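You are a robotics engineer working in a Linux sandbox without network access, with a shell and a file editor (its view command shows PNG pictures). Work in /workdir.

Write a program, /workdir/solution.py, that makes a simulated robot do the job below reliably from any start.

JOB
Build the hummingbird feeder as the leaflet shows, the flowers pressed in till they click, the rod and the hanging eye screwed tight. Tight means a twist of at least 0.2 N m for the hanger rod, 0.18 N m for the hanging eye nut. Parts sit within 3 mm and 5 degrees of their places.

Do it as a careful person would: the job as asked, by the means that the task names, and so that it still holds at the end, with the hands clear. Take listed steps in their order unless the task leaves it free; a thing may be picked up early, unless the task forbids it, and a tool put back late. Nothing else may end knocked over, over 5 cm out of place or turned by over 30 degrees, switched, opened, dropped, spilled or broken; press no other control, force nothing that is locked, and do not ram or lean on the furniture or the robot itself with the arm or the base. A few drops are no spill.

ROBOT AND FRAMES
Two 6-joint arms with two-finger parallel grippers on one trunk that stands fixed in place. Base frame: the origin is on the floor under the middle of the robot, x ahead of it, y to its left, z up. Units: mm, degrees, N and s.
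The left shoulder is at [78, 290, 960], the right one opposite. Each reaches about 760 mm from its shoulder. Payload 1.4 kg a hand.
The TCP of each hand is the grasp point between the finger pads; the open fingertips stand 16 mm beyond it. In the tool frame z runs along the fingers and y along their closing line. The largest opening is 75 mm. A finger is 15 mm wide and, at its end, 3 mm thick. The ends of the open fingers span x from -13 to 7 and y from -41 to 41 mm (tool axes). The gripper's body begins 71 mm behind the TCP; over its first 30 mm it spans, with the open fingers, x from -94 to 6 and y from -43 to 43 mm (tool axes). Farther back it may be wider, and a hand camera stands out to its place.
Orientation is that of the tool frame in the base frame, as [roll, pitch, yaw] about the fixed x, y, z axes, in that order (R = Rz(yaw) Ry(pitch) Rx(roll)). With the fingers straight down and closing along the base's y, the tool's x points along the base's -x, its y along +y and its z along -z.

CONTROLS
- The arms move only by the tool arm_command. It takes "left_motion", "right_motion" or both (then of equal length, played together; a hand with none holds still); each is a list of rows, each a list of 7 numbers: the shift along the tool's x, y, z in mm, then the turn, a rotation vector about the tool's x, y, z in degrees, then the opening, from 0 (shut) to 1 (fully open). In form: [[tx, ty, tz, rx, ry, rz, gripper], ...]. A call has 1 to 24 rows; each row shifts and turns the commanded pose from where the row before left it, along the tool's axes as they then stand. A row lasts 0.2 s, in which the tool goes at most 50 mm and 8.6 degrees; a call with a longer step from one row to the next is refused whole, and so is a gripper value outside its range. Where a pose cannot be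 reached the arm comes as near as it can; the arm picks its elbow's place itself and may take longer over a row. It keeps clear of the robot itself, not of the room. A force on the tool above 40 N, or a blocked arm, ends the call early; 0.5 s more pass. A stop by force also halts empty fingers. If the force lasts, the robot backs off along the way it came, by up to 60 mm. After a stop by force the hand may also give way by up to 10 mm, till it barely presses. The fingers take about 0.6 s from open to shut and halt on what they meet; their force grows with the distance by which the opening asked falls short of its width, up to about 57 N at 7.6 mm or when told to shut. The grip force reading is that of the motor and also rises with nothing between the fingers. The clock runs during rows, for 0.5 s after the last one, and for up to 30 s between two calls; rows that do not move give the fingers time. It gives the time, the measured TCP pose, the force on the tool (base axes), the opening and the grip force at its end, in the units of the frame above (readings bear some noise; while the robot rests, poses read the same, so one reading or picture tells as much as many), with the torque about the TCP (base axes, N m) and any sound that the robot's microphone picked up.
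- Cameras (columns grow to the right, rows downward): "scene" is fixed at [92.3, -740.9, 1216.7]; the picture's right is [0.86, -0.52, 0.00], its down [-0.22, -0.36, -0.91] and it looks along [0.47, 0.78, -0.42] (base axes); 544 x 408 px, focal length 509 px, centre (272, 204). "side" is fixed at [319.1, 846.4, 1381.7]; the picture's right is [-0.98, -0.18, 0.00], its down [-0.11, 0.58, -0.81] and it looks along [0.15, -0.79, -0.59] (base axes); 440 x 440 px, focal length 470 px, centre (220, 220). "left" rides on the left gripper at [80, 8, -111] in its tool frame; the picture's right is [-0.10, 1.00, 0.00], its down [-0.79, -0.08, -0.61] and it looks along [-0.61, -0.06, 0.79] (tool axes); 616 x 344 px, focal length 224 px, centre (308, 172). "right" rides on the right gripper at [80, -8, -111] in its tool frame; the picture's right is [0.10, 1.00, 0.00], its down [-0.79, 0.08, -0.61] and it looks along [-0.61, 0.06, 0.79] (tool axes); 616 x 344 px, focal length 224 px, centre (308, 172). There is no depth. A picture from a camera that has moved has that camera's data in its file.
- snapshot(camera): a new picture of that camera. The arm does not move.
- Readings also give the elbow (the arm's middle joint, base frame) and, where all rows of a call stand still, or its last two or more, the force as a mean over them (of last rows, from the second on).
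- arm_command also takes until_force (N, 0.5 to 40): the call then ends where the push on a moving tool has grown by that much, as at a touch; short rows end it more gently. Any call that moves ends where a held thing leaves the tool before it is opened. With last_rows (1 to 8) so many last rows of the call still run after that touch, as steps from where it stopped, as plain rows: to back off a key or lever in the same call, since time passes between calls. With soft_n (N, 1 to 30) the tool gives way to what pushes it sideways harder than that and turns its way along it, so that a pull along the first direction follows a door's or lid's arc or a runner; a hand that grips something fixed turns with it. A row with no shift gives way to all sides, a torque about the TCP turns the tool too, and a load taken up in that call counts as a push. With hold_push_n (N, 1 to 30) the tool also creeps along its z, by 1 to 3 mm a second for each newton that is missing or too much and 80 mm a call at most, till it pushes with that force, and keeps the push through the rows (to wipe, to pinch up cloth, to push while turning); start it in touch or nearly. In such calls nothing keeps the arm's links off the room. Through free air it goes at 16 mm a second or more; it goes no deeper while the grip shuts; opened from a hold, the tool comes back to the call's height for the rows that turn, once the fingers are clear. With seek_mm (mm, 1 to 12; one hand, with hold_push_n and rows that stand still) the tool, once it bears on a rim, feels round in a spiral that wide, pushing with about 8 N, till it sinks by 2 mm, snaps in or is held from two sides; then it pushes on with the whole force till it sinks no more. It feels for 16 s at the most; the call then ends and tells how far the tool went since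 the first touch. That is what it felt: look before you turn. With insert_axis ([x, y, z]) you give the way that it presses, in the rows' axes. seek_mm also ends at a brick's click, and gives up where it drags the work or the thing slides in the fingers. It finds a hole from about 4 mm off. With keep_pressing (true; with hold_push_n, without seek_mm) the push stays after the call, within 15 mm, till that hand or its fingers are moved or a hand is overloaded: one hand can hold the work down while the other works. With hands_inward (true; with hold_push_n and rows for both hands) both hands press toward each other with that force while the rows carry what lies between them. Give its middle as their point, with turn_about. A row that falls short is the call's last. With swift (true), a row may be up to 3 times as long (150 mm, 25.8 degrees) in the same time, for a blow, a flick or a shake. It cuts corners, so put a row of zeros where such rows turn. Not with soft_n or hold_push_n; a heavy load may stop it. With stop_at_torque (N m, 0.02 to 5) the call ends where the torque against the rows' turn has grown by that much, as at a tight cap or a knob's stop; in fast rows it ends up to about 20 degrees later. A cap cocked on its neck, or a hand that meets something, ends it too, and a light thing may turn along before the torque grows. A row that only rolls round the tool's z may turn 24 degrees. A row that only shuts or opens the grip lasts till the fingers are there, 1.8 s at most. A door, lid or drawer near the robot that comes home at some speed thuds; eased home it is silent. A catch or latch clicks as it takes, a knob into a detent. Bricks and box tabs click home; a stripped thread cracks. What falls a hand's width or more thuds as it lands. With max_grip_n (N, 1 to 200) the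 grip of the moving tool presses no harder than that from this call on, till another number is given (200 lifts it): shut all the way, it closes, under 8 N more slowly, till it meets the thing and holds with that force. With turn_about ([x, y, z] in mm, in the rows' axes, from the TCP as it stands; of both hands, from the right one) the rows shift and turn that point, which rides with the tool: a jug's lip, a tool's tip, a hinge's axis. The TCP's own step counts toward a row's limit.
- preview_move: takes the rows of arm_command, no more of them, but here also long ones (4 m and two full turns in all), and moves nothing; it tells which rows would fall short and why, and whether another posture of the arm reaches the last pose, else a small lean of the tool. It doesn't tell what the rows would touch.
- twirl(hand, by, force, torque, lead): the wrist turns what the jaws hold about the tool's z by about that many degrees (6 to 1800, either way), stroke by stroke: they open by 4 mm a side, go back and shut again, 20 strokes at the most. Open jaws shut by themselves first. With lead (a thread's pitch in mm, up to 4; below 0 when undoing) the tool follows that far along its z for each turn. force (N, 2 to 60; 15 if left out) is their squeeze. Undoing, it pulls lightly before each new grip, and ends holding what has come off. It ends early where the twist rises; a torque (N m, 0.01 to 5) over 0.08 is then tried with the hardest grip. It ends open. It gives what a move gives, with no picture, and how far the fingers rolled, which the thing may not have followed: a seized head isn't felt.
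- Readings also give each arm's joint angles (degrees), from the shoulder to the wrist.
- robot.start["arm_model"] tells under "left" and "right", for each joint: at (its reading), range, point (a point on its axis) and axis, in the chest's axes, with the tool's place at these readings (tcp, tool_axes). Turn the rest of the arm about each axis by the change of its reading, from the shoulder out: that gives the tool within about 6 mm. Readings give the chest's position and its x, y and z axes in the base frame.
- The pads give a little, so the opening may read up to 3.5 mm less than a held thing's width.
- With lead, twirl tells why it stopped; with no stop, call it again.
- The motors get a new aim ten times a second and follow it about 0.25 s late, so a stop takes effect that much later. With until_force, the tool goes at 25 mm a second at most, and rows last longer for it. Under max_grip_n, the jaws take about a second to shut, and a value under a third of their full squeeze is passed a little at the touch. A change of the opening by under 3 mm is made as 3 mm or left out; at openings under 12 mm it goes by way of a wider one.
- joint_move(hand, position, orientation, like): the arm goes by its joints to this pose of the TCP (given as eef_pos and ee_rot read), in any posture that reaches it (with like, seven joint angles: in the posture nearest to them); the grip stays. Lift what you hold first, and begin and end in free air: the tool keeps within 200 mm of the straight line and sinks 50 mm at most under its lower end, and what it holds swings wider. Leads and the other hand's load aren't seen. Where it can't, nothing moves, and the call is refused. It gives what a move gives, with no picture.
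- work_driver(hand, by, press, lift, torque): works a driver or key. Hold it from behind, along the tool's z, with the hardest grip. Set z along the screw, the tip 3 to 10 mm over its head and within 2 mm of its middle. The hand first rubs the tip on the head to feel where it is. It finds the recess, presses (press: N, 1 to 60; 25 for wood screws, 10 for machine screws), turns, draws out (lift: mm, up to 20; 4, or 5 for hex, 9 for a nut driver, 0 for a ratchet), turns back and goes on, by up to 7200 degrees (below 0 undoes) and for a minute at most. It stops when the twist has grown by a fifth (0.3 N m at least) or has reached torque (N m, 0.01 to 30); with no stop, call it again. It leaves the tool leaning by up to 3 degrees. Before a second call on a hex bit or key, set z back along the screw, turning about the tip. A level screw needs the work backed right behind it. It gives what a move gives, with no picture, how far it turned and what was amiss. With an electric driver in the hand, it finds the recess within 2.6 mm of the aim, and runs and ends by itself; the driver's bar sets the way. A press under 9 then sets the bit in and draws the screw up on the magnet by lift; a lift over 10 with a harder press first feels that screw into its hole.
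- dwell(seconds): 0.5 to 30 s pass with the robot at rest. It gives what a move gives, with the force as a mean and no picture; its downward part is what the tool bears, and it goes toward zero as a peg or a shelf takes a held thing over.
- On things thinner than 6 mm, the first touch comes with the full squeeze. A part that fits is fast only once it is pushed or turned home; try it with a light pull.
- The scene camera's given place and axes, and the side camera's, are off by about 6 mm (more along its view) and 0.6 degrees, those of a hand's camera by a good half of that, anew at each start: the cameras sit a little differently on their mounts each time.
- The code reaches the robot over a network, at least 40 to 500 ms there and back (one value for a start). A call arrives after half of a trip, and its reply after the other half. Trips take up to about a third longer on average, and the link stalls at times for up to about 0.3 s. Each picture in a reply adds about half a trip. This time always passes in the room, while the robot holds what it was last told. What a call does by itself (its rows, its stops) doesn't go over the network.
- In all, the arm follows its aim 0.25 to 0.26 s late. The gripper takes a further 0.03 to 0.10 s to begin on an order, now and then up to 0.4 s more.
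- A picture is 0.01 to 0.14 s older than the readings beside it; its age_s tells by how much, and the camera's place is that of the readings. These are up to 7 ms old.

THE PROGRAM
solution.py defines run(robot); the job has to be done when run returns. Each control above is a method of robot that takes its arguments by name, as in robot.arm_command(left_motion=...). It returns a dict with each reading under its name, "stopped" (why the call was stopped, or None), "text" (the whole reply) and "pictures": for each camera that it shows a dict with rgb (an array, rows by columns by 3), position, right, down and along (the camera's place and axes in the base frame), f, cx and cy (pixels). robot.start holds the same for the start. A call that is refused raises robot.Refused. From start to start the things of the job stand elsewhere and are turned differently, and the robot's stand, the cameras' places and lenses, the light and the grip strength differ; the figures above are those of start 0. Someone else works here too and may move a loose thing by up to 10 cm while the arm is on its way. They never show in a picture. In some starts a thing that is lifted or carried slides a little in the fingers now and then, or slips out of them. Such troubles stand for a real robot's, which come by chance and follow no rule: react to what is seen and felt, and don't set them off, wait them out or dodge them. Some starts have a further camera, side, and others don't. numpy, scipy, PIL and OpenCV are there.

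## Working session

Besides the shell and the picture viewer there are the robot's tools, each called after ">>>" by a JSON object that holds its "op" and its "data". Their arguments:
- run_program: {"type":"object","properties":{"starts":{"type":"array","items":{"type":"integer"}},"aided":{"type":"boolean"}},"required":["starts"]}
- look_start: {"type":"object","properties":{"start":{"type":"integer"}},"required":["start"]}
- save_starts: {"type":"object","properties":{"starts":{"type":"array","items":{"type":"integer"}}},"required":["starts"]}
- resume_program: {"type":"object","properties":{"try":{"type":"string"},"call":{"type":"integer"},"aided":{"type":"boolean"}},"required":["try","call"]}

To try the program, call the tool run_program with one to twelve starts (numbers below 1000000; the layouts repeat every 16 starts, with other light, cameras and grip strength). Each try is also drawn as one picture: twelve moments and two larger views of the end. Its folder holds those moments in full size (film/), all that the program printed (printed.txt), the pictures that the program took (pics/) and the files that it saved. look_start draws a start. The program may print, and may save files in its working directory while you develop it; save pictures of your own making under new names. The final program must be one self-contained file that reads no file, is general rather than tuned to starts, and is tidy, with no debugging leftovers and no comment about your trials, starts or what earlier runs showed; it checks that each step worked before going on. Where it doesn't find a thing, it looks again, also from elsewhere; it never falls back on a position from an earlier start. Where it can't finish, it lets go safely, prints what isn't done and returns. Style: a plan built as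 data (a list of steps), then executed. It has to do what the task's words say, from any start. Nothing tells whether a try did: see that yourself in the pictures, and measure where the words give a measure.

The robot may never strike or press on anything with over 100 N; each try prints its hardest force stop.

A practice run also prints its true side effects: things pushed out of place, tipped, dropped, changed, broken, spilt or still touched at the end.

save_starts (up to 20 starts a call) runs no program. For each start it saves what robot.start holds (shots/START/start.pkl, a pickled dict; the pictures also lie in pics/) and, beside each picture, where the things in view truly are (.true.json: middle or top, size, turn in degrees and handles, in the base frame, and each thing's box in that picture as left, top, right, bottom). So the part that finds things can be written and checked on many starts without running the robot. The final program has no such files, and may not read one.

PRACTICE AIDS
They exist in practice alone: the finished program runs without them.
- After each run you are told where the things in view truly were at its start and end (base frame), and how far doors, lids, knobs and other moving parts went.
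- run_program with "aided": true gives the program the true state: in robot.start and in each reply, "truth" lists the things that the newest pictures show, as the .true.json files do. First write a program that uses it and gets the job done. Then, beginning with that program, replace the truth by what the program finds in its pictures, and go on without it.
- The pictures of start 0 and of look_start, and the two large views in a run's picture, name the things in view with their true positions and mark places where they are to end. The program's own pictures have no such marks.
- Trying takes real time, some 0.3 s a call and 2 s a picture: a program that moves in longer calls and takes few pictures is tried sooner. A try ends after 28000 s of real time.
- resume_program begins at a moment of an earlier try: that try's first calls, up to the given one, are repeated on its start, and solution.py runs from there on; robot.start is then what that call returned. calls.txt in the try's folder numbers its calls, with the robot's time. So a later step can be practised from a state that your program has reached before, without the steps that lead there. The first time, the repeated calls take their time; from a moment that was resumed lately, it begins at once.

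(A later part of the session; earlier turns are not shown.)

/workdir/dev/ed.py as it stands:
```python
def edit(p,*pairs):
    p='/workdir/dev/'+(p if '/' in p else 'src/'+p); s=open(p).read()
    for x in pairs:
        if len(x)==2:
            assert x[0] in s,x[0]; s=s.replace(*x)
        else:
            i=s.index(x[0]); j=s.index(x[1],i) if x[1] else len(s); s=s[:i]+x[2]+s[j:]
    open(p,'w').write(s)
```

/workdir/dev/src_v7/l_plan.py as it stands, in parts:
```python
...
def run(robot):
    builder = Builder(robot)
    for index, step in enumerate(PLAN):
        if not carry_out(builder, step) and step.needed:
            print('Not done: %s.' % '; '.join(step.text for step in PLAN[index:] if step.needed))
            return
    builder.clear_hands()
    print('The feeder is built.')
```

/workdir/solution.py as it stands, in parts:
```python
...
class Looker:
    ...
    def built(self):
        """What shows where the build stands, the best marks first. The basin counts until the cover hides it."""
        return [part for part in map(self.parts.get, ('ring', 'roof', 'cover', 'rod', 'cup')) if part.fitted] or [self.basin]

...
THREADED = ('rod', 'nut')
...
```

```bash
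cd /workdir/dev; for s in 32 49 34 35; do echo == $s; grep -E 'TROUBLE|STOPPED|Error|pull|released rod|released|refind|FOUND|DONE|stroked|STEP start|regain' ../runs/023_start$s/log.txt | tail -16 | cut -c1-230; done
```

```text
== 32
[48 88]     released True 0.32 0.38 0.36 -0.17 True TRUE basin [567, 37, 778] yaw 52 tilt 0 | cover [0, 0, 43] yaw -104 tilt 0
[86 154]     released True 1.1 0.39 0.07 0.41 True TRUE basin [568, 39, 778] yaw 52 tilt 0 | ring [-1, 1, 47] yaw -106 tilt 0
[148 275] TROUBLE Could not start the hanger rod on its thread: TEST after the first turn. 
[152 279]     pull before 8.16 after 8.45 rose 11.69 hangs 12.07 True TRUE basin [451, 366, 790] yaw 97 tilt 1 | ring [0, 1, 59] yaw -61 tilt 1 | rod [2, 1, 145] yaw -119 tilt 1
[164 302]     released True 7.69 2.13 1.08 -0.02 True TRUE basin [451, 366, 778] yaw 97 tilt 0 | ring [-1, 0, 47] yaw -61 tilt 0 | rod [0, 0, 134] yaw -119 tilt 0
[164 302] STEP start the hanger rod on its thread True
[181 342]     stroked 7.33 along 6.0 twist 0.07 [442.3, 370.8, 745.7] TRUE basin [451, 366, 778] yaw 97 tilt 0 | ring [-1, 0, 47] yaw -61 tilt 0 | rod [0, 0, 133] yaw 16 tilt 0
[186 358] DONE
== 49
[36 66]     refind 0.0 [0.0, 0.0, 0.0, 0.0, 0.0, 0.0]
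[36 66]     refind 0.0 [0.0, 0.0, 0.0, 0.0, 0.0, 0.0]
[44 78]     released True 0.16 0.59 0.22 0.37 True TRUE basin [437, 224, 778] yaw -90 tilt 0 | cover [0, -1, 43] yaw -117 tilt 0
[75 125]     released True 1.19 0.67 0.06 0.05 True TRUE basin [437, 224, 778] yaw -90 tilt 0 | ring [1, 0, 47] yaw 153 tilt 0
[117 199] TROUBLE Could not start the hanger rod on its thread: TEST before the dip. 
[121 202]     pull before 18.49 after 32.68 rose 14.66 hangs 0.47 False TRUE basin [437, 224, 778] yaw -90 tilt 0 | ring [1, 0, 47] yaw 153 tilt 0 | rod [4, -1, 159] yaw -49 tilt 1
[163 274]     pull before 7.91 after 7.89 rose 10.08 hangs 10.56 True TRUE basin [438, 224, 789] yaw -101 tilt 0 | ring [0, 0, 57] yaw 142 tilt 0 | rod [0, -1, 144] yaw -161 tilt 0
[169 281]     released True 6.96 0.67 0.24 -0.01 True TRUE basin [439, 223, 778] yaw -101 tilt 0 | ring [0, 1, 47] yaw 142 tilt 0 | rod [0, 0, 134] yaw -161 tilt 0
[169 281] STEP start the hanger rod on its thread True
[175 296]     refind 0.0 [0.0, 0.0, 0.0, 0.0, 0.0, 0.0]
[178 306]     refind 0.0 [0.0, 0.0, 0.0, 0.0, 0.0, 0.0]
[180 312]     refind 0.83 [-0.3, 231.4, 0.2, 0.2, 0.0, -29.4]
[182 315] FOUND [-1.  -0.  -0.1 -0.  -0.  -0.3]
[199 351]     stroked 6.93 along 0.0 twist 0.03 [444.6, 200.1, 746.5] TRUE basin [439, 223, 778] yaw -101 tilt 0 | ring [0, 1, 47] yaw 142 tilt 0 | rod [0, 0, 133] yaw -25 tilt 0
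[204 363] DONE
== 34
[41 65]     released True 0.29 0.82 0.37 0.38 True TRUE basin [474, 197, 778] yaw -156 tilt 0 | cover [1, 0, 43] yaw -119 tilt 0
[77 116]     released True 1.31 0.24 0.1 0.82 True TRUE basin [475, 197, 778] yaw -156 tilt 0 | ring [0, 1, 47] yaw 152 tilt 0
[124 192] TROUBLE Could not start the hanger rod on its thread: TEST while the build hangs. 
[128 194]     pull before 8.2 after 7.79 rose 5.72 hangs 17.96 True TRUE basin [467, 200, 796] yaw -166 tilt 1 | ring [1, 1, 65] yaw 142 tilt 1 | rod [2, -1, 151] yaw -171 tilt 1
[140 214]     released True 7.75 0.28 0.46 0.04 True TRUE basin [468, 200, 778] yaw -166 tilt 0 | ring [0, 0, 47] yaw 142 tilt 0 | rod [0, 0, 134] yaw -171 tilt 0
[140 214] STEP start the hanger rod on its thread True
[158 250]     stroked 7.36 along 0.0 twist 0.01 [472.7, 196.0, 745.0] TRUE basin [468, 200, 778] yaw -166 tilt 0 | ring [0, 0, 47] yaw 142 tilt 0 | rod [0, 0, 133] yaw -35 tilt 0
[163 261] DONE
== 35
[38 63]     refind 0.0 [0.0, 0.0, 0.0, 0.0, 0.0, 0.0]
[64 85]     refind 0.0 [0.0, 0.0, 0.0, 0.0, 0.0, 0.0]
[64 85]     refind 0.0 [0.0, 0.0, 0.0, 0.0, 0.0, 0.0]
[73 98]     released True 0.71 1.14 0.8 -0.29 True TRUE basin [474, 64, 778] yaw 177 tilt 0 | cover [0, 0, 43] yaw -121 tilt 0
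[107 144]     released True 1.32 1.18 0.18 -0.21 True TRUE basin [474, 64, 778] yaw 177 tilt 0 | ring [0, 1, 47] yaw -30 tilt 0
[176 248]     pull before 7.89 after 8.38 rose 10.73 hangs 10.08 True TRUE basin [435, 323, 788] yaw -157 tilt 2 | ring [0, 1, 57] yaw -5 tilt 2 | rod [3, 0, 144] yaw -123 tilt 2
[179 255] TROUBLE Could not start the hanger rod on its thread: the rod does not stay on its thread. 
[188 267]     released True 6.62 3.38 3.16 0.02 False TRUE basin [439, 323, 778] yaw -157 tilt 0 | ring [-1, 1, 47] yaw -5 tilt 0 | rod [0, 0, 134] yaw -123 tilt 0
[191 270]     released True 5.72 3.74 3.63 0.03 False TRUE basin [439, 323, 778] yaw -157 tilt 0 | ring [-1, 1, 47] yaw -5 tilt 0 | rod [0, 0, 134] yaw -123 tilt 0
[191 270] STEP start the hanger rod on its thread True
[197 279]     refind 0.0 [0.0, 0.0, 0.0, 0.0, 0.0, 0.0]
[200 288]     refind 0.0 [0.0, 0.0, 0.0, 0.0, 0.0, 0.0]
[202 293]     refind 0.84 [-0.3, 229.8, -0.1, -0.1, -0.1, -30.0]
[204 296] FOUND [ 0.2  1.3  0.1 -0.  -0.1  0.3]
[217 321]     stroked 7.66 along 0.0 twist 0.09 [429.9, 331.1, 745.5] TRUE basin [439, 323, 778] yaw -158 tilt 0 | ring [0, 1, 47] yaw -5 tilt 0 | rod [0, 0, 133] yaw 12 tilt 0
[222 334] DONE
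```

```bash
cd /workdir/dev; rm -rf src_v8; cp -r src src_v8; python3 final.py ../solution.py; cp ../solution.py solution_v8.py; cd ..; wc solution.py; python3 -m py_compile solution.py && echo ok; grep -n 'trace\|open(\|pickle\|truth\|import ' solution.py; head -40 solution.py; awk 'length>150' solution.py | wc -l; sed -n '/def pull/,/def best_stroke/p' solution.py; python3 -m pyflakes solution.py 2>/dev/null
```

```text
unused contour eye
2394 lines, longest 150
  2394  15373 122973 solution.py
ok
7:from collections import namedtuple
8:from contextlib import suppress
9:from functools import cached_property, partial
11:import cv2
12:import numpy as np
13:from scipy.spatial import ConvexHull
14:from scipy.spatial.transform import Rotation
"""Builds the hummingbird feeder.

The hand cameras find the parts by fitting their outlines. Every fit also feeds one Kalman filter that
learns where the arms, the cameras and the parts truly are. The plan at the end lists the steps.
Lengths are in mm, angles in degrees; a pose is a 4 x 4 matrix.
"""
from collections import namedtuple
from contextlib import suppress
from functools import cached_property, partial

import cv2
import numpy as np
from scipy.spatial import ConvexHull
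from scipy.spatial.transform import Rotation

cv2.setNumThreads(1)
UP = np.array([0.0, 0.0, 1.0])


# ---------------------------------------------------------------- geometry

def norm(v):
    return np.linalg.norm(v, axis=-1)


def unit(v):
    return v / (norm(v)[..., None] + 1e-12)


def ramp(x, low, high):
    return np.clip((x - low) / (high - low), 0, 1)


def rot(vector):
    vector = np.array(vector, float)
    return Rotation.from_rotvec(vector.reshape(-1, 3), degrees=True).as_matrix().reshape(vector.shape + (3,))


def turn_of(R):
    return Rotation.from_matrix(R.reshape(-1, 3, 3)).as_rotvec(degrees=True).reshape(R.shape[:-1])
0
    def pull(self, hand, mount):
        """Lifts the held part a little, and lowers it again if its thread has caught. Returns whether it has."""
        pose, before = hand.pose, mount.height
        hand.rise(15, speed=40, free=False)
        self.basin.loosen([2, 2, 4, 1, 1, 4])
        self.measure(hand, mount.part)
        rose, hangs = hand.pose[2, 3] - pose[2, 3], self.basin.place[2] - self.world.board
        caught = hangs > 4 or mount.height < min(before + 4.5, mount.seat.mouth + 2)
        if caught:
            hand.line(raised(pose, -1 - max(0, hangs - rose)), speed=40, free=False)
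            self.basin.put_at(raised(self.basin.local, -max(0, hangs)))
            self.basin.loosen([2, 2, 4, 1, 1, 4])
        self.basin.level = False
        return caught

    def start_thread(self, hand, mount):
        """Gives the held part its first turn. Returns whether it then withstands a light pull."""
        axis = frame(mount.pose(mount.height)[:3, 3])
        tool = inv(axis) @ hand.pose
        span = sweep(hand, axis, tool, hand.obstacles(), hand.width)[len(SWEEP) // 2]
        bear_down(hand, 2, 4)
        swing(hand, axis, tool, 0, -span, 14, push=4.0)
        hand.send([hand.slack] * 2)
        self.jostle(mount.part)
        self.measure(hand, mount.part)
        return self.pull(hand, mount)

    def stands_on_thread(self, mount):
        return mount.part.parent is self.basin and (self.check_seat(mount) or mount.part.sure and mount.tilt < 10)

    def screw_on(self, name):
        """Starts a threaded part on its thread, unless an earlier attempt has left it there."""
        mount = Mount(self.parts[name])
        if not self.stands_on_thread(mount):
            hand, mount = self.fetch(mount.part, [mount])
            self.insert(hand, mount, self.start_thread)
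            self.let_go(hand, self.basin)
            if not self.stands_on_thread(mount):
                raise Trouble('the %s does not stay on its thread' % name)
        self.fasten(mount)

    def best_stroke(self, part):
```

```bash
cd /workdir/dev; python3 - <<'E'
from ed import edit
edit('l_plan.py',("""    print('The feeder is built.')""","""    print('The feeder is built. Last twists: rod %.2f N m, hanging eye %.2f N m.' % tuple(builder.twists[name][-1] for name in THREADED))"""))
E
rm -rf src_v8; cp -r src src_v8; python3 final.py ../solution.py; cp ../solution.py solution_v8.py; cat src/[a-y]_*.py | diff - ../solution.py | grep '^[<>]' | grep -v 'self.trace(' ; python3 -m py_compile ../solution.py && echo ok; tail -32 ../solution.py; rm -rf ../__pycache__
```

```text
unused contour eye
2394 lines, longest 150
<         before = self.q
<         found = self.world.best_of(part, (partial(trial, *slip) for slip in SLIPS), 0.6, 0.75)
<         return found
>         return self.world.best_of(part, (partial(trial, *slip) for slip in SLIPS), 0.6, 0.75)
<         found = self.world.best_of(self.basin, (partial(trial, mark, shift) for mark in self.built()[:2] for shift in shifts), 0.55, 0.7)
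<         return found
>         return self.world.best_of(self.basin, (partial(trial, mark, shift) for mark in self.built()[:2] for shift in shifts), 0.55, 0.7)
<         cost, first, rest = min(options, key=lambda option: option[0], default=(None, None, None))
>         _, first, rest = min(options, key=lambda option: option[0], default=(None, None, None))
<         along = self.swing_back(stroke, mount, axis, end, push)
>         self.swing_back(stroke, mount, axis, end, push)
ok
        Step('start the hanger rod on its thread', Builder.screw_on, ['rod']),
        Step('screw the hanger rod tight', Builder.tighten, ['rod']),
        Step('slide the rain roof onto the rod', Builder.fit, ['roof']),
        Step('slide the ant moat onto the rod', Builder.fit, ['cup']),
        Step('start the hanging eye on its thread', Builder.screw_on, ['nut']),
        Step('screw the hanging eye tight', Builder.tighten, ['nut'])]
TRIES = 6


def carry_out(builder, step):
    """Tries a step, and again after whatever went wrong. Returns whether it worked."""
    for attempt in range(TRIES):
        builder.attempt = attempt
        try:
            if attempt and builder.basin.known:
                builder.locate_build()
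            step.action(builder, *step.arguments)
            return True
        except builder.faults as trouble:
            print('Could not %s: %s.' % (step.text, trouble))
            builder.clear_hands()
    return False


def run(robot):
    builder = Builder(robot)
    for index, step in enumerate(PLAN):
        if not carry_out(builder, step) and step.needed:
            print('Not done: %s.' % '; '.join(step.text for step in PLAN[index:] if step.needed))
            return
    builder.clear_hands()
    print('The feeder is built. Last twists: rod %.2f N m, hanging eye %.2f N m.' % tuple(builder.twists[name][-1] for name in THREADED))
```

>>> {"op": "run_program", "data": {"starts": [402,403,404,405,406,407,408,409,410,411,412,413]}}

```text
start 402: the program ran to its end; ended at 904 s after 587 calls; force stops 0; side effects: none; picture: runs/024_start402/film.png
truly, at the start (base frame, mm): nectar basin middle [476.0, 197.0, 778.0], turned -156.0 degrees; feeder cover middle [450.0, 481.0, 758.0], turned -79.0 degrees; perch ring middle [559.0, -58.0, 752.0], turned -170.0 degrees; feeder rain roof middle [620.0, 433.0, 766.0], turned -89.0 degrees; ant moat cup middle [406.0, 5.0, 758.0], turned 55.0 degrees; hanger rod middle [517.0, -208.0, 813.0], turned -89.0 degrees; hanging eye nut middle [398.0, -214.0, 756.0], turned -170.0 degrees; flower port middle [354.0, 240.0, 747.0], turned -33.0 degrees; flower port middle [357.0, 145.0, 747.0], turned 89.0 degrees; flower port middle [646.0, 307.0, 756.0], turned -170.0 degrees; flower port middle [600.0, 190.0, 756.0], turned 50.0 degrees; feeder parts board middle [543.0, 182.0, 744.0], turned -89.0 degrees
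truly, at the end (base frame, mm): nectar basin middle [465.0, 214.0, 778.0], turned 121.0 degrees; feeder cover middle [466.0, 214.0, 787.0], turned 156.0 degrees; perch ring middle [465.0, 213.0, 791.0], turned 156.0 degrees; feeder rain roof middle [465.0, 214.0, 881.0], turned 168.0 degrees; ant moat cup middle [465.0, 214.0, 917.0], turned 26.0 degrees; hanger rod middle [465.0, 214.0, 870.0], turned -162.0 degrees; hanging eye nut middle [465.0, 214.0, 950.0], turned -93.0 degrees; flower port middle [483.0, 254.0, 786.0], turned -131.0 degrees; flower port middle [448.0, 173.0, 786.0], turned 7.0 degrees; flower port middle [506.0, 196.0, 786.0], turned 169.0 degrees; flower port middle [425.0, 231.0, 786.0], turned -20.0 degrees
truly, parts that move: meter cupboard door turns from 0 (shut) to 105 (open) degrees: 0 at the start, 0 to 0 on the way, 0 at the end
The feeder is built. Last twists: rod 0.37 N m, hanging eye 0.34 N m.

start 403: the program ran to its end; ended at 1330 s after 680 calls; force stops 0; side effects: none; picture: runs/024_start403/film.png
truly, at the start (base frame, mm): nectar basin middle [475.0, 63.0, 778.0], turned 177.0 degrees; feeder cover middle [448.0, 320.0, 758.0], turned -80.0 degrees; perch ring middle [468.0, -230.0, 752.0], turned -102.0 degrees; feeder rain roof middle [657.0, 137.0, 766.0], turned 72.0 degrees; ant moat cup middle [621.0, -136.0, 758.0], turned 76.0 degrees; hanger rod middle [508.0, -370.0, 813.0], turned -90.0 degrees; hanging eye nut middle [375.0, -401.0, 756.0], turned 124.0 degrees; flower port middle [355.0, 175.0, 743.0], turned -131.0 degrees; flower port middle [380.0, -62.0, 756.0], turned 59.0 degrees; flower port middle [468.0, 200.0, 756.0], turned -90.0 degrees; flower port middle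 [675.0, 1.0, 756.0], turned -12.0 degrees; feeder parts board middle [538.0, 20.0, 744.0], turned -90.0 degrees
truly, at the end (base frame, mm): nectar basin middle [406.0, 330.0, 778.0], turned 156.0 degrees; feeder cover middle [405.0, 330.0, 787.0], turned -140.0 degrees; perch ring middle [406.0, 329.0, 791.0], turned -49.0 degrees; feeder rain roof middle [405.0, 330.0, 881.0], turned 56.0 degrees; ant moat cup middle [405.0, 330.0, 917.0], turned 120.0 degrees; hanger rod middle [406.0, 330.0, 870.0], turned -80.0 degrees; hanging eye nut middle [406.0, 330.0, 950.0], turned 111.0 degrees; flower port middle [439.0, 359.0, 786.0], turned -102.0 degrees; flower port middle [434.0, 297.0, 786.0], turned 103.0 degrees; flower port middle [377.0, 363.0, 786.0], turned -79.0 degrees; flower port middle [372.0, 301.0, 786.0], turned -77.0 degrees
The feeder is built. Last twists: rod 0.39 N m, hanging eye 0.34 N m.

start 404: the program ran to its end; ended at 1074 s after 651 calls; force stops 0; side effects: none; picture: runs/024_start404/film.png
truly, at the start (base frame, mm): nectar basin middle [478.0, 170.0, 778.0], turned -90.0 degrees; feeder cover middle [448.0, 470.0, 758.0], turned -80.0 degrees; perch ring middle [430.0, -46.0, 752.0], turned -19.0 degrees; feeder rain roof middle [660.0, 364.0, 766.0], turned 128.0 degrees; ant moat cup middle [620.0, 45.0, 758.0], turned 103.0 degrees; hanger rod middle [508.0, -220.0, 813.0], turned -90.0 degrees; hanging eye nut middle [536.0, -270.0, 747.0], turned 136.0 degrees; flower port middle [635.0, 189.0, 756.0], turned 5.0 degrees; flower port middle [358.0, 98.0, 747.0], turned 104.0 degrees; flower port middle [377.0, 278.0, 756.0], turned -4.0 degrees; flower port middle [468.0, 290.0, 756.0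], turned -90.0 degrees; feeder parts board middle [538.0, 170.0, 744.0], turned -90.0 degrees
truly, at the end (base frame, mm): nectar basin middle [470.0, 182.0, 778.0], turned 178.0 degrees; feeder cover middle [470.0, 183.0, 787.0], turned 143.0 degrees; perch ring middle [471.0, 182.0, 791.0], turned -127.0 degrees; feeder rain roof middle [470.0, 182.0, 881.0], turned 49.0 degrees; ant moat cup middle [470.0, 182.0, 917.0], turned 38.0 degrees; hanger rod middle [470.0, 182.0, 870.0], turned -176.0 degrees; hanging eye nut middle [470.0, 182.0, 950.0], turned 94.0 degrees; flower port middle [444.0, 148.0, 786.0], turned -68.0 degrees; flower port middle [506.0, 156.0, 786.0], turned 82.0 degrees; flower port middle [497.0, 218.0, 786.0], turned -98.0 degrees; flower port middle [435.0, 209.0, 786.0], turned 162.0 degrees; feeder parts board middle [538.0, 170.0, 744.0], turned -90.0 degrees
truly, parts that move: meter cupboard door turns from 0 (shut) to 105 (open) degrees: 0 at the start, 0 to 0 on the way, 0 at the end
Could not start the hanger rod on its thread: the rod slipped out.
The feeder is built. Last twists: rod 0.37 N m, hanging eye 0.32 N m.

start 405: the program ran to its end; ended at 322 s after 209 calls; force stops 0; side effects: none; picture: runs/024_start405/film.png
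truly, at the start (base frame, mm): nectar basin middle [428.0, 220.0, 778.0], turned -90.0 degrees; feeder cover middle [360.0, 494.0, 758.0], turned 52.0 degrees; perch ring middle [533.0, -19.0, 752.0], turned 32.0 degrees; feeder rain roof middle [568.0, 470.0, 766.0], turned -90.0 degrees; ant moat cup middle [312.0, 81.0, 757.0], turned 31.0 degrees; hanger rod middle [458.0, -170.0, 813.0], turned -90.0 degrees; hanging eye nut middle [554.0, -168.0, 756.0], turned 161.0 degrees; flower port middle [328.0, 219.0, 756.0], turned 157.0 degrees; flower port middle [612.0, 219.0, 756.0], turned 77.0 degrees; flower port middle [541.0, 320.0, 756.0], turned 27.0 degrees; flower port middle [332.0, 316.0, 756.0], turned 68.0 degrees; feeder parts board middle [488.0, 220.0, 744.0], turned -90.0 degrees
truly, at the end (base frame, mm): nectar basin middle [427.0, 217.0, 778.0], turned -90.0 degrees; feeder cover middle [426.0, 216.0, 787.0], turned 3.0 degrees; perch ring middle [427.0, 216.0, 791.0], turned 93.0 degrees; feeder rain roof middle [568.0, 470.0, 766.0], turned -90.0 degrees; ant moat cup middle [312.0, 81.0, 757.0], turned 31.0 degrees; hanger rod middle [458.0, -170.0, 813.0], turned -90.0 degrees; hanging eye nut middle [554.0, -168.0, 756.0], turned 161.0 degrees; flower port middle [328.0, 219.0, 756.0], turned 157.0 degrees; flower port middle [612.0, 219.0, 756.0], turned 77.0 degrees; flower port middle [541.0, 320.0, 756.0], turned 27.0 degrees; flower port middle [382.0, 214.0, 786.0], turned 81.0 degrees; feeder parts board middle [488.0, 220.0, 744.0], turned -90.0 degrees
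Could not press in flower 2: the fingers missed the flower.
Could not press in flower 2: the fingers missed the flower.
Could not press in flower 2: the fingers missed the flower.
Could not press in flower 2: the fingers missed the flower.
Could not press in flower 2: the fingers missed the flower.
Could not press in flower 2: the fingers missed the flower.
Not done: press in flower 2; press in flower 3; press in flower 4; start the hanger rod on its thread; screw the hanger rod tight; slide the rain roof onto the rod; slide the ant moat onto the rod; start the hanging eye on its thread; screw the hanging eye tight.

start 406: the program ran to its end; ended at 1144 s after 761 calls; force stops 0; side effects: none; picture: runs/024_start406/film.png
truly, at the start (base frame, mm): nectar basin middle [555.0, 68.0, 778.0], turned 138.0 degrees; feeder cover middle [461.0, 381.0, 758.0], turned -80.0 degrees; perch ring middle [564.0, -163.0, 752.0], turned 89.0 degrees; feeder rain roof middle [718.0, 303.0, 766.0], turned 5.0 degrees; ant moat cup middle [390.0, 11.0, 758.0], turned -57.0 degrees; hanger rod middle [515.0, -310.0, 813.0], turned -90.0 degrees; hanging eye nut middle [441.0, -94.0, 756.0], turned 74.0 degrees; flower port middle [431.0, 81.0, 756.0], turned -11.0 degrees; flower port middle [522.0, 253.0, 756.0], turned 178.0 degrees; flower port middle [480.0, 261.0, 756.0], turned -90.0 degrees; flower port middle [586.0, 310.0, 756.0], turned -153.0 degrees
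truly, at the end (base frame, mm): nectar basin middle [480.0, 370.0, 778.0], turned 16.0 degrees; feeder cover middle [480.0, 370.0, 787.0], turned 112.0 degrees; perch ring middle [480.0, 369.0, 791.0], turned -68.0 degrees; feeder rain roof middle [480.0, 370.0, 881.0], turned -127.0 degrees; ant moat cup middle [480.0, 370.0, 917.0], turned -60.0 degrees; hanger rod middle [480.0, 370.0, 870.0], turned -171.0 degrees; hanging eye nut middle [480.0, 370.0, 950.0], turned 23.0 degrees; flower port middle [521.0, 386.0, 786.0], turned -130.0 degrees; flower port middle [497.0, 329.0, 786.0], turned 108.0 degrees; flower port middle [440.0, 353.0, 786.0], turned -157.0 degrees; flower port middle [464.0, 410.0, 786.0], turned 55.0 degrees
truly, parts that move: meter cupboard door turns from 0 (shut) to 105 (open) degrees: 0 at the start, 0 to 0 on the way, 0 at the end
Could not slide the ant moat onto the rod: the cup slipped out.
The feeder is built. Last twists: rod 0.35 N m, hanging eye 0.35 N m.

start 407: the program ran to its end; ended at 1016 s after 617 calls; force stops 0; side effects: none; picture: runs/024_start407/film.png
truly, at the start (base frame, mm): nectar basin middle [478.0, 73.0, 778.0], turned -89.0 degrees; feeder cover middle [412.0, 358.0, 758.0], turned -11.0 degrees; perch ring middle [474.0, -177.0, 752.0], turned -101.0 degrees; feeder rain roof middle [672.0, 272.0, 766.0], turned 147.0 degrees; ant moat cup middle [589.0, 18.0, 758.0], turned -79.0 degrees; hanger rod middle [517.0, -316.0, 813.0], turned -89.0 degrees; hanging eye nut middle [407.0, -364.0, 747.0], turned 131.0 degrees; flower port middle [382.0, 131.0, 756.0], turned 79.0 degrees; flower port middle [590.0, 77.0, 756.0], turned -174.0 degrees; flower port middle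 [449.0, 158.0, 752.0], turned -69.0 degrees; flower port middle [486.0, -33.0, 756.0], turned 108.0 degrees; feeder parts board middle [538.0, 74.0, 744.0], turned -89.0 degrees
truly, at the end (base frame, mm): nectar basin middle [412.0, 357.0, 778.0], turned -131.0 degrees; feeder cover middle [412.0, 357.0, 787.0], turned -104.0 degrees; perch ring middle [412.0, 357.0, 791.0], turned -104.0 degrees; feeder rain roof middle [412.0, 356.0, 881.0], turned 141.0 degrees; ant moat cup middle [412.0, 356.0, 917.0], turned -82.0 degrees; hanger rod middle [412.0, 357.0, 870.0], turned -104.0 degrees; hanging eye nut middle [412.0, 357.0, 950.0], turned 119.0 degrees; flower port middle [402.0, 314.0, 786.0], turned 18.0 degrees; flower port middle [455.0, 346.0, 786.0], turned -133.0 degrees; flower port middle [423.0, 399.0, 786.0], turned -64.0 degrees; flower port middle [370.0, 367.0, 786.0], turned 112.0 degrees
truly, parts that move: meter cupboard door turns from 0 (shut) to 105 (open) degrees: 0 at the start, 0 to 0 on the way, 0 at the end
The feeder is built. Last twists: rod 0.39 N m, hanging eye 0.34 N m.

start 408: the program ran to its end; ended at 1082 s after 674 calls; force stops 0; side effects: none; picture: runs/024_start408/film.png
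truly, at the start (base frame, mm): nectar basin middle [478.0, 170.0, 778.0], turned -90.0 degrees; feeder cover middle [448.0, 470.0, 758.0], turned -80.0 degrees; perch ring middle [584.0, -70.0, 752.0], turned -39.0 degrees; feeder rain roof middle [679.0, 353.0, 766.0], turned -77.0 degrees; ant moat cup middle [413.0, 60.0, 758.0], turned -90.0 degrees; hanger rod middle [508.0, -220.0, 813.0], turned -90.0 degrees; hanging eye nut middle [413.0, -281.0, 747.0], turned -74.0 degrees; flower port middle [614.0, 185.0, 756.0], turned 8.0 degrees; flower port middle [362.0, 163.0, 747.0], turned 72.0 degrees; flower port middle [593.0, 237.0, 756.0], turned 5.0 degrees; flower port middle [360.0, 346.0, 747.0], turned -3.0 degrees; feeder parts board middle [538.0, 170.0, 744.0], turned -90.0 degrees
truly, at the end (base frame, mm): nectar basin middle [497.0, 186.0, 778.0], turned -151.0 degrees; feeder cover middle [498.0, 186.0, 787.0], turned -177.0 degrees; perch ring middle [498.0, 186.0, 791.0], turned 3.0 degrees; feeder rain roof middle [497.0, 186.0, 881.0], turned -132.0 degrees; ant moat cup middle [497.0, 186.0, 917.0], turned -111.0 degrees; hanger rod middle [497.0, 186.0, 870.0], turned -133.0 degrees; hanging eye nut middle [497.0, 186.0, 950.0], turned -178.0 degrees; flower port middle [542.0, 188.0, 786.0], turned 0.0 degrees; flower port middle [500.0, 142.0, 786.0], turned 2.0 degrees; flower port middle [454.0, 184.0, 786.0], turned -9.0 degrees; flower port middle [495.0, 230.0, 786.0], turned -116.0 degrees
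truly, parts that move: meter cupboard door turns from 0 (shut) to 105 (open) degrees: 0 at the start, 0 to 0 on the way, 0 at the end
Could not slide the rain roof onto the rod: the roof slipped out.
Could not start the hanging eye on its thread: the fingers missed the nut.
The feeder is built. Last twists: rod 0.40 N m, hanging eye 0.31 N m.

start 409: the program ran to its end; ended at 1173 s after 659 calls; force stops 0; side effects: none; picture: runs/024_start409/film.png
truly, at the start (base frame, mm): nectar basin middle [486.0, 74.0, 778.0], turned -90.0 degrees; feeder cover middle [456.0, 374.0, 758.0], turned -80.0 degrees; perch ring middle [476.0, -176.0, 752.0], turned -102.0 degrees; feeder rain roof middle [706.0, 252.0, 766.0], turned 31.0 degrees; ant moat cup middle [452.0, -29.0, 758.0], turned 1.0 degrees; hanger rod middle [516.0, -316.0, 813.0], turned -90.0 degrees; hanging eye nut middle [590.0, -339.0, 756.0], turned 153.0 degrees; flower port middle [382.0, 92.0, 756.0], turned -108.0 degrees; flower port middle [363.0, 238.0, 747.0], turned -78.0 degrees; flower port middle [553.0, 259.0, 756.0], turned -124.0 degrees; flower port middle [666.0, -39.0, 756.0], turned 67.0 degrees; feeder parts board middle [546.0, 74.0, 744.0], turned -90.0 degrees
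truly, at the end (base frame, mm): nectar basin middle [439.0, 382.0, 778.0], turned -169.0 degrees; feeder cover middle [439.0, 381.0, 787.0], turned 176.0 degrees; perch ring middle [440.0, 381.0, 791.0], turned 176.0 degrees; feeder rain roof middle [438.0, 381.0, 881.0], turned -38.0 degrees; ant moat cup middle [439.0, 382.0, 917.0], turned -24.0 degrees; hanger rod middle [439.0, 382.0, 870.0], turned -144.0 degrees; hanging eye nut middle [439.0, 382.0, 950.0], turned 91.0 degrees; flower port middle [436.0, 337.0, 786.0], turned 162.0 degrees; flower port middle [442.0, 425.0, 786.0], turned 161.0 degrees; flower port middle [395.0, 384.0, 786.0], turned 148.0 degrees; flower port middle [483.0, 378.0, 786.0], turned -81.0 degrees
truly, parts that move: meter cupboard door turns from 0 (shut) to 105 (open) degrees: 0 at the start, 0 to 0 on the way, 0 at the end
The feeder is built. Last twists: rod 0.41 N m, hanging eye 0.45 N m.

start 410: the program ran to its end; ended at 1142 s after 743 calls; force stops 0; side effects: none; picture: runs/024_start410/film.png
truly, at the start (base frame, mm): nectar basin middle [479.0, 215.0, 778.0], turned -90.0 degrees; feeder cover middle [451.0, 528.0, 758.0], turned 69.0 degrees; perch ring middle [448.0, -46.0, 752.0], turned 179.0 degrees; feeder rain roof middle [659.0, 358.0, 766.0], turned 66.0 degrees; ant moat cup middle [628.0, 161.0, 758.0], turned -164.0 degrees; hanger rod middle [511.0, -175.0, 813.0], turned -90.0 degrees; hanging eye nut middle [568.0, -218.0, 747.0], turned -177.0 degrees; flower port middle [578.0, 530.0, 756.0], turned 76.0 degrees; flower port middle [378.0, 234.0, 756.0], turned -21.0 degrees; flower port middle [524.0, 394.0, 756.0], turned 33.0 degrees; flower port middle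 [585.0, 60.0, 756.0], turned -177.0 degrees
truly, at the end (base frame, mm): nectar basin middle [491.0, 203.0, 778.0], turned 134.0 degrees; feeder cover middle [491.0, 203.0, 787.0], turned -101.0 degrees; perch ring middle [491.0, 203.0, 791.0], turned 79.0 degrees; feeder rain roof middle [491.0, 202.0, 881.0], turned -32.0 degrees; ant moat cup middle [491.0, 202.0, 917.0], turned 102.0 degrees; hanger rod middle [491.0, 203.0, 870.0], turned 148.0 degrees; hanging eye nut middle [491.0, 203.0, 950.0], turned 83.0 degrees; flower port middle [534.0, 194.0, 786.0], turned -150.0 degrees; flower port middle [482.0, 160.0, 786.0], turned -164.0 degrees; flower port middle [448.0, 212.0, 786.0], turned -147.0 degrees; flower port middle [499.0, 246.0, 786.0], turned 21.0 degrees; feeder parts board middle [539.0, 215.0, 744.0], turned -90.0 degrees
Could not start the hanging eye on its thread: the nut slipped out.
Could not start the hanging eye on its thread: the nut slipped out.
The feeder is built. Last twists: rod 0.34 N m, hanging eye 0.36 N m.

start 411: the program ran to its end; ended at 1027 s after 591 calls; force stops 0; side effects: none; picture: runs/024_start411/film.png
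truly, at the start (base frame, mm): nectar basin middle [491.0, 180.0, 778.0], turned -99.0 degrees; feeder cover middle [441.0, 445.0, 758.0], turned -79.0 degrees; perch ring middle [602.0, -55.0, 752.0], turned -57.0 degrees; feeder rain roof middle [611.0, 397.0, 766.0], turned -89.0 degrees; ant moat cup middle [433.0, -67.0, 758.0], turned -6.0 degrees; hanger rod middle [511.0, -244.0, 813.0], turned -89.0 degrees; hanging eye nut middle [396.0, -260.0, 756.0], turned -9.0 degrees; flower port middle [611.0, 180.0, 756.0], turned 119.0 degrees; flower port middle [382.0, 229.0, 756.0], turned 1.0 degrees; flower port middle [616.0, 280.0, 756.0], turned -161.0 degrees; flower port middle [357.0, -43.0, 744.0], turned -159.0 degrees
truly, at the end (base frame, mm): nectar basin middle [437.0, 434.0, 778.0], turned -127.0 degrees; feeder cover middle [437.0, 435.0, 787.0], turned -146.0 degrees; perch ring middle [437.0, 434.0, 791.0], turned -56.0 degrees; feeder rain roof middle [437.0, 434.0, 881.0], turned -117.0 degrees; ant moat cup middle [436.0, 434.0, 917.0], turned 27.0 degrees; hanger rod middle [437.0, 434.0, 870.0], turned -88.0 degrees; hanging eye nut middle [437.0, 434.0, 950.0], turned 1.0 degrees; flower port middle [473.0, 459.0, 786.0], turned 150.0 degrees; flower port middle [412.0, 471.0, 786.0], turned 4.0 degrees; flower port middle [461.0, 398.0, 786.0], turned -177.0 degrees; flower port middle [400.0, 410.0, 786.0], turned 170.0 degrees
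truly, parts that move: meter cupboard door turns from 0 (shut) to 105 (open) degrees: 0 at the start, 0 to 0 on the way, 0 at the end
Could not start the hanging eye on its thread: the nut cannot be set down there.
The feeder is built. Last twists: rod 0.39 N m, hanging eye 0.32 N m.

start 412: the program ran to its end; ended at 996 s after 607 calls; force stops 0; side effects: none; picture: runs/024_start412/film.png
truly, at the start (base frame, mm): nectar basin middle [474.0, 179.0, 778.0], turned -91.0 degrees; feeder cover middle [451.0, 480.0, 758.0], turned -81.0 degrees; perch ring middle [459.0, -70.0, 752.0], turned -103.0 degrees; feeder rain roof middle [720.0, 426.0, 765.0], turned -141.0 degrees; ant moat cup middle [620.0, 33.0, 758.0], turned 75.0 degrees; hanger rod middle [496.0, -211.0, 813.0], turned -91.0 degrees; hanging eye nut middle [483.0, 85.0, 756.0], turned -169.0 degrees; flower port middle [590.0, 224.0, 756.0], turned 154.0 degrees; flower port middle [360.0, 202.0, 747.0], turned 113.0 degrees; flower port middle [640.0, 295.0, 756.0], turned 102.0 degrees; flower port middle [518.0, 358.0, 756.0], turned 121.0 degrees; feeder parts board middle [534.0, 178.0, 744.0], turned -91.0 degrees
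truly, at the end (base frame, mm): nectar basin middle [474.0, 204.0, 778.0], turned 120.0 degrees; feeder cover middle [475.0, 204.0, 787.0], turned 85.0 degrees; perch ring middle [474.0, 204.0, 791.0], turned 85.0 degrees; feeder rain roof middle [474.0, 203.0, 881.0], turned 87.0 degrees; ant moat cup middle [474.0, 203.0, 917.0], turned -10.0 degrees; hanger rod middle [474.0, 204.0, 870.0], turned 116.0 degrees; hanging eye nut middle [474.0, 204.0, 950.0], turned -102.0 degrees; flower port middle [478.0, 248.0, 786.0], turned 13.0 degrees; flower port middle [431.0, 208.0, 786.0], turned -17.0 degrees; flower port middle [471.0, 160.0, 786.0], turned -93.0 degrees; flower port middle [519.0, 201.0, 786.0], turned -83.0 degrees; feeder parts board middle [535.0, 178.0, 744.0], turned -91.0 degrees
truly, parts that move: meter cupboard door turns from 0 (shut) to 105 (open) degrees: 0 at the start, 0 to 0 on the way, 0 at the end
The feeder is built. Last twists: rod 0.37 N m, hanging eye 0.35 N m.

start 413: the program ran to its end; ended at 1303 s after 643 calls; force stops 0; side effects: none; picture: runs/024_start413/film.png
truly, at the start (base frame, mm): nectar basin middle [499.0, 85.0, 778.0], turned -89.0 degrees; feeder cover middle [409.0, 343.0, 758.0], turned -83.0 degrees; perch ring middle [456.0, -216.0, 752.0], turned -102.0 degrees; feeder rain roof middle [659.0, 268.0, 766.0], turned 164.0 degrees; ant moat cup middle [401.0, -76.0, 758.0], turned -90.0 degrees; hanger rod middle [496.0, -356.0, 813.0], turned -90.0 degrees; hanging eye nut middle [453.0, -347.0, 756.0], turned -1.0 degrees; flower port middle [634.0, 75.0, 756.0], turned 44.0 degrees; flower port middle [395.0, 15.0, 756.0], turned 145.0 degrees; flower port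 middle [541.0, -71.0, 756.0], turned -128.0 degrees; flower port middle [481.0, -84.0, 756.0], turned 87.0 degrees; feeder parts board middle [526.0, 34.0, 744.0], turned -90.0 degrees
truly, at the end (base frame, mm): nectar basin middle [418.0, 345.0, 778.0], turned 92.0 degrees; feeder cover middle [418.0, 345.0, 787.0], turned 77.0 degrees; perch ring middle [417.0, 345.0, 791.0], turned 168.0 degrees; feeder rain roof middle [418.0, 345.0, 881.0], turned 9.0 degrees; ant moat cup middle [418.0, 345.0, 917.0], turned 141.0 degrees; hanger rod middle [418.0, 345.0, 870.0], turned 134.0 degrees; hanging eye nut middle [418.0, 345.0, 950.0], turned -27.0 degrees; flower port middle [408.0, 302.0, 786.0], turned 176.0 degrees; flower port middle [460.0, 335.0, 786.0], turned 18.0 degrees; flower port middle [427.0, 388.0, 786.0], turned 19.0 degrees; flower port middle [375.0, 354.0, 786.0], turned -73.0 degrees
truly, parts that move: meter cupboard door turns from 0 (shut) to 105 (open) degrees: 0 at the start, 0 to 0 on the way, 0 at the end
The feeder is built. Last twists: rod 0.39 N m, hanging eye 0.31 N m.
```

```bash
cd /workdir/dev; ls ../runs/024_start405 ../runs/024_start405/pics | head -30; ls ../runs/024_start405/pics | wc -l; sed -n 95,150p ../runs/024_start405/calls.txt | cut -c1-260
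```

```text
../runs/024_start405:
calls.txt
film
film.png
pics
printed.txt
solution.py

../runs/024_start405/pics:
000_left.json
000_left.png
000_right.json
000_right.png
000_scene.json
000_scene.png
000_side.json
000_side.png
002_left.json
002_left.png
005_left.json
005_left.png
007_right.json
007_right.png
010_right.json
010_right.png
012_left.json
012_left.png
015_left.json
015_left.png
017_left.json
144
95 142.4 s snapshot
96 142.5 s snapshot
97 144.9 s arm_command
98 145.0 s snapshot
99 154.9 s arm_command
100 157.3 s arm_command
101 157.3 s snapshot
102 158.6 s arm_command
103 158.6 s snapshot
104 159.4 s arm_command
105 160.2 s arm_command
106 161.0 s arm_command
107 161.8 s arm_command
108 162.5 s arm_command
109 164.7 s arm_command
110 165.9 s arm_command
111 166.6 s arm_command
112 167.6 s arm_command
113 170.6 s arm_command
114 171.9 s arm_command
115 174.7 s arm_command
116 174.8 s snapshot
117 177.3 s arm_command
118 177.3 s snapshot
119 186.4 s arm_command
120 186.5 s snapshot
121 187.6 s arm_command
122 187.6 s snapshot
123 188.5 s arm_command
124 189.2 s arm_command
125 190.0 s arm_command
126 190.8 s arm_command
127 191.6 s arm_command
128 193.7 s arm_command
129 194.9 s arm_command
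130 195.6 s arm_command
131 196.6 s arm_command
132 199.6 s arm_command
133 200.9 s arm_command
134 203.7 s arm_command
135 203.8 s snapshot
136 206.3 s arm_command
137 206.4 s snapshot
138 216.1 s arm_command
139 216.2 s snapshot
140 217.2 s arm_command
141 217.2 s snapshot
142 218.3 s arm_command
143 219.1 s arm_command
144 219.8 s arm_command
145 220.6 s arm_command
146 221.4 s arm_command
147 223.5 s arm_command
148 224.7 s arm_command
149 225.5 s arm_command
150 226.4 s arm_command
```

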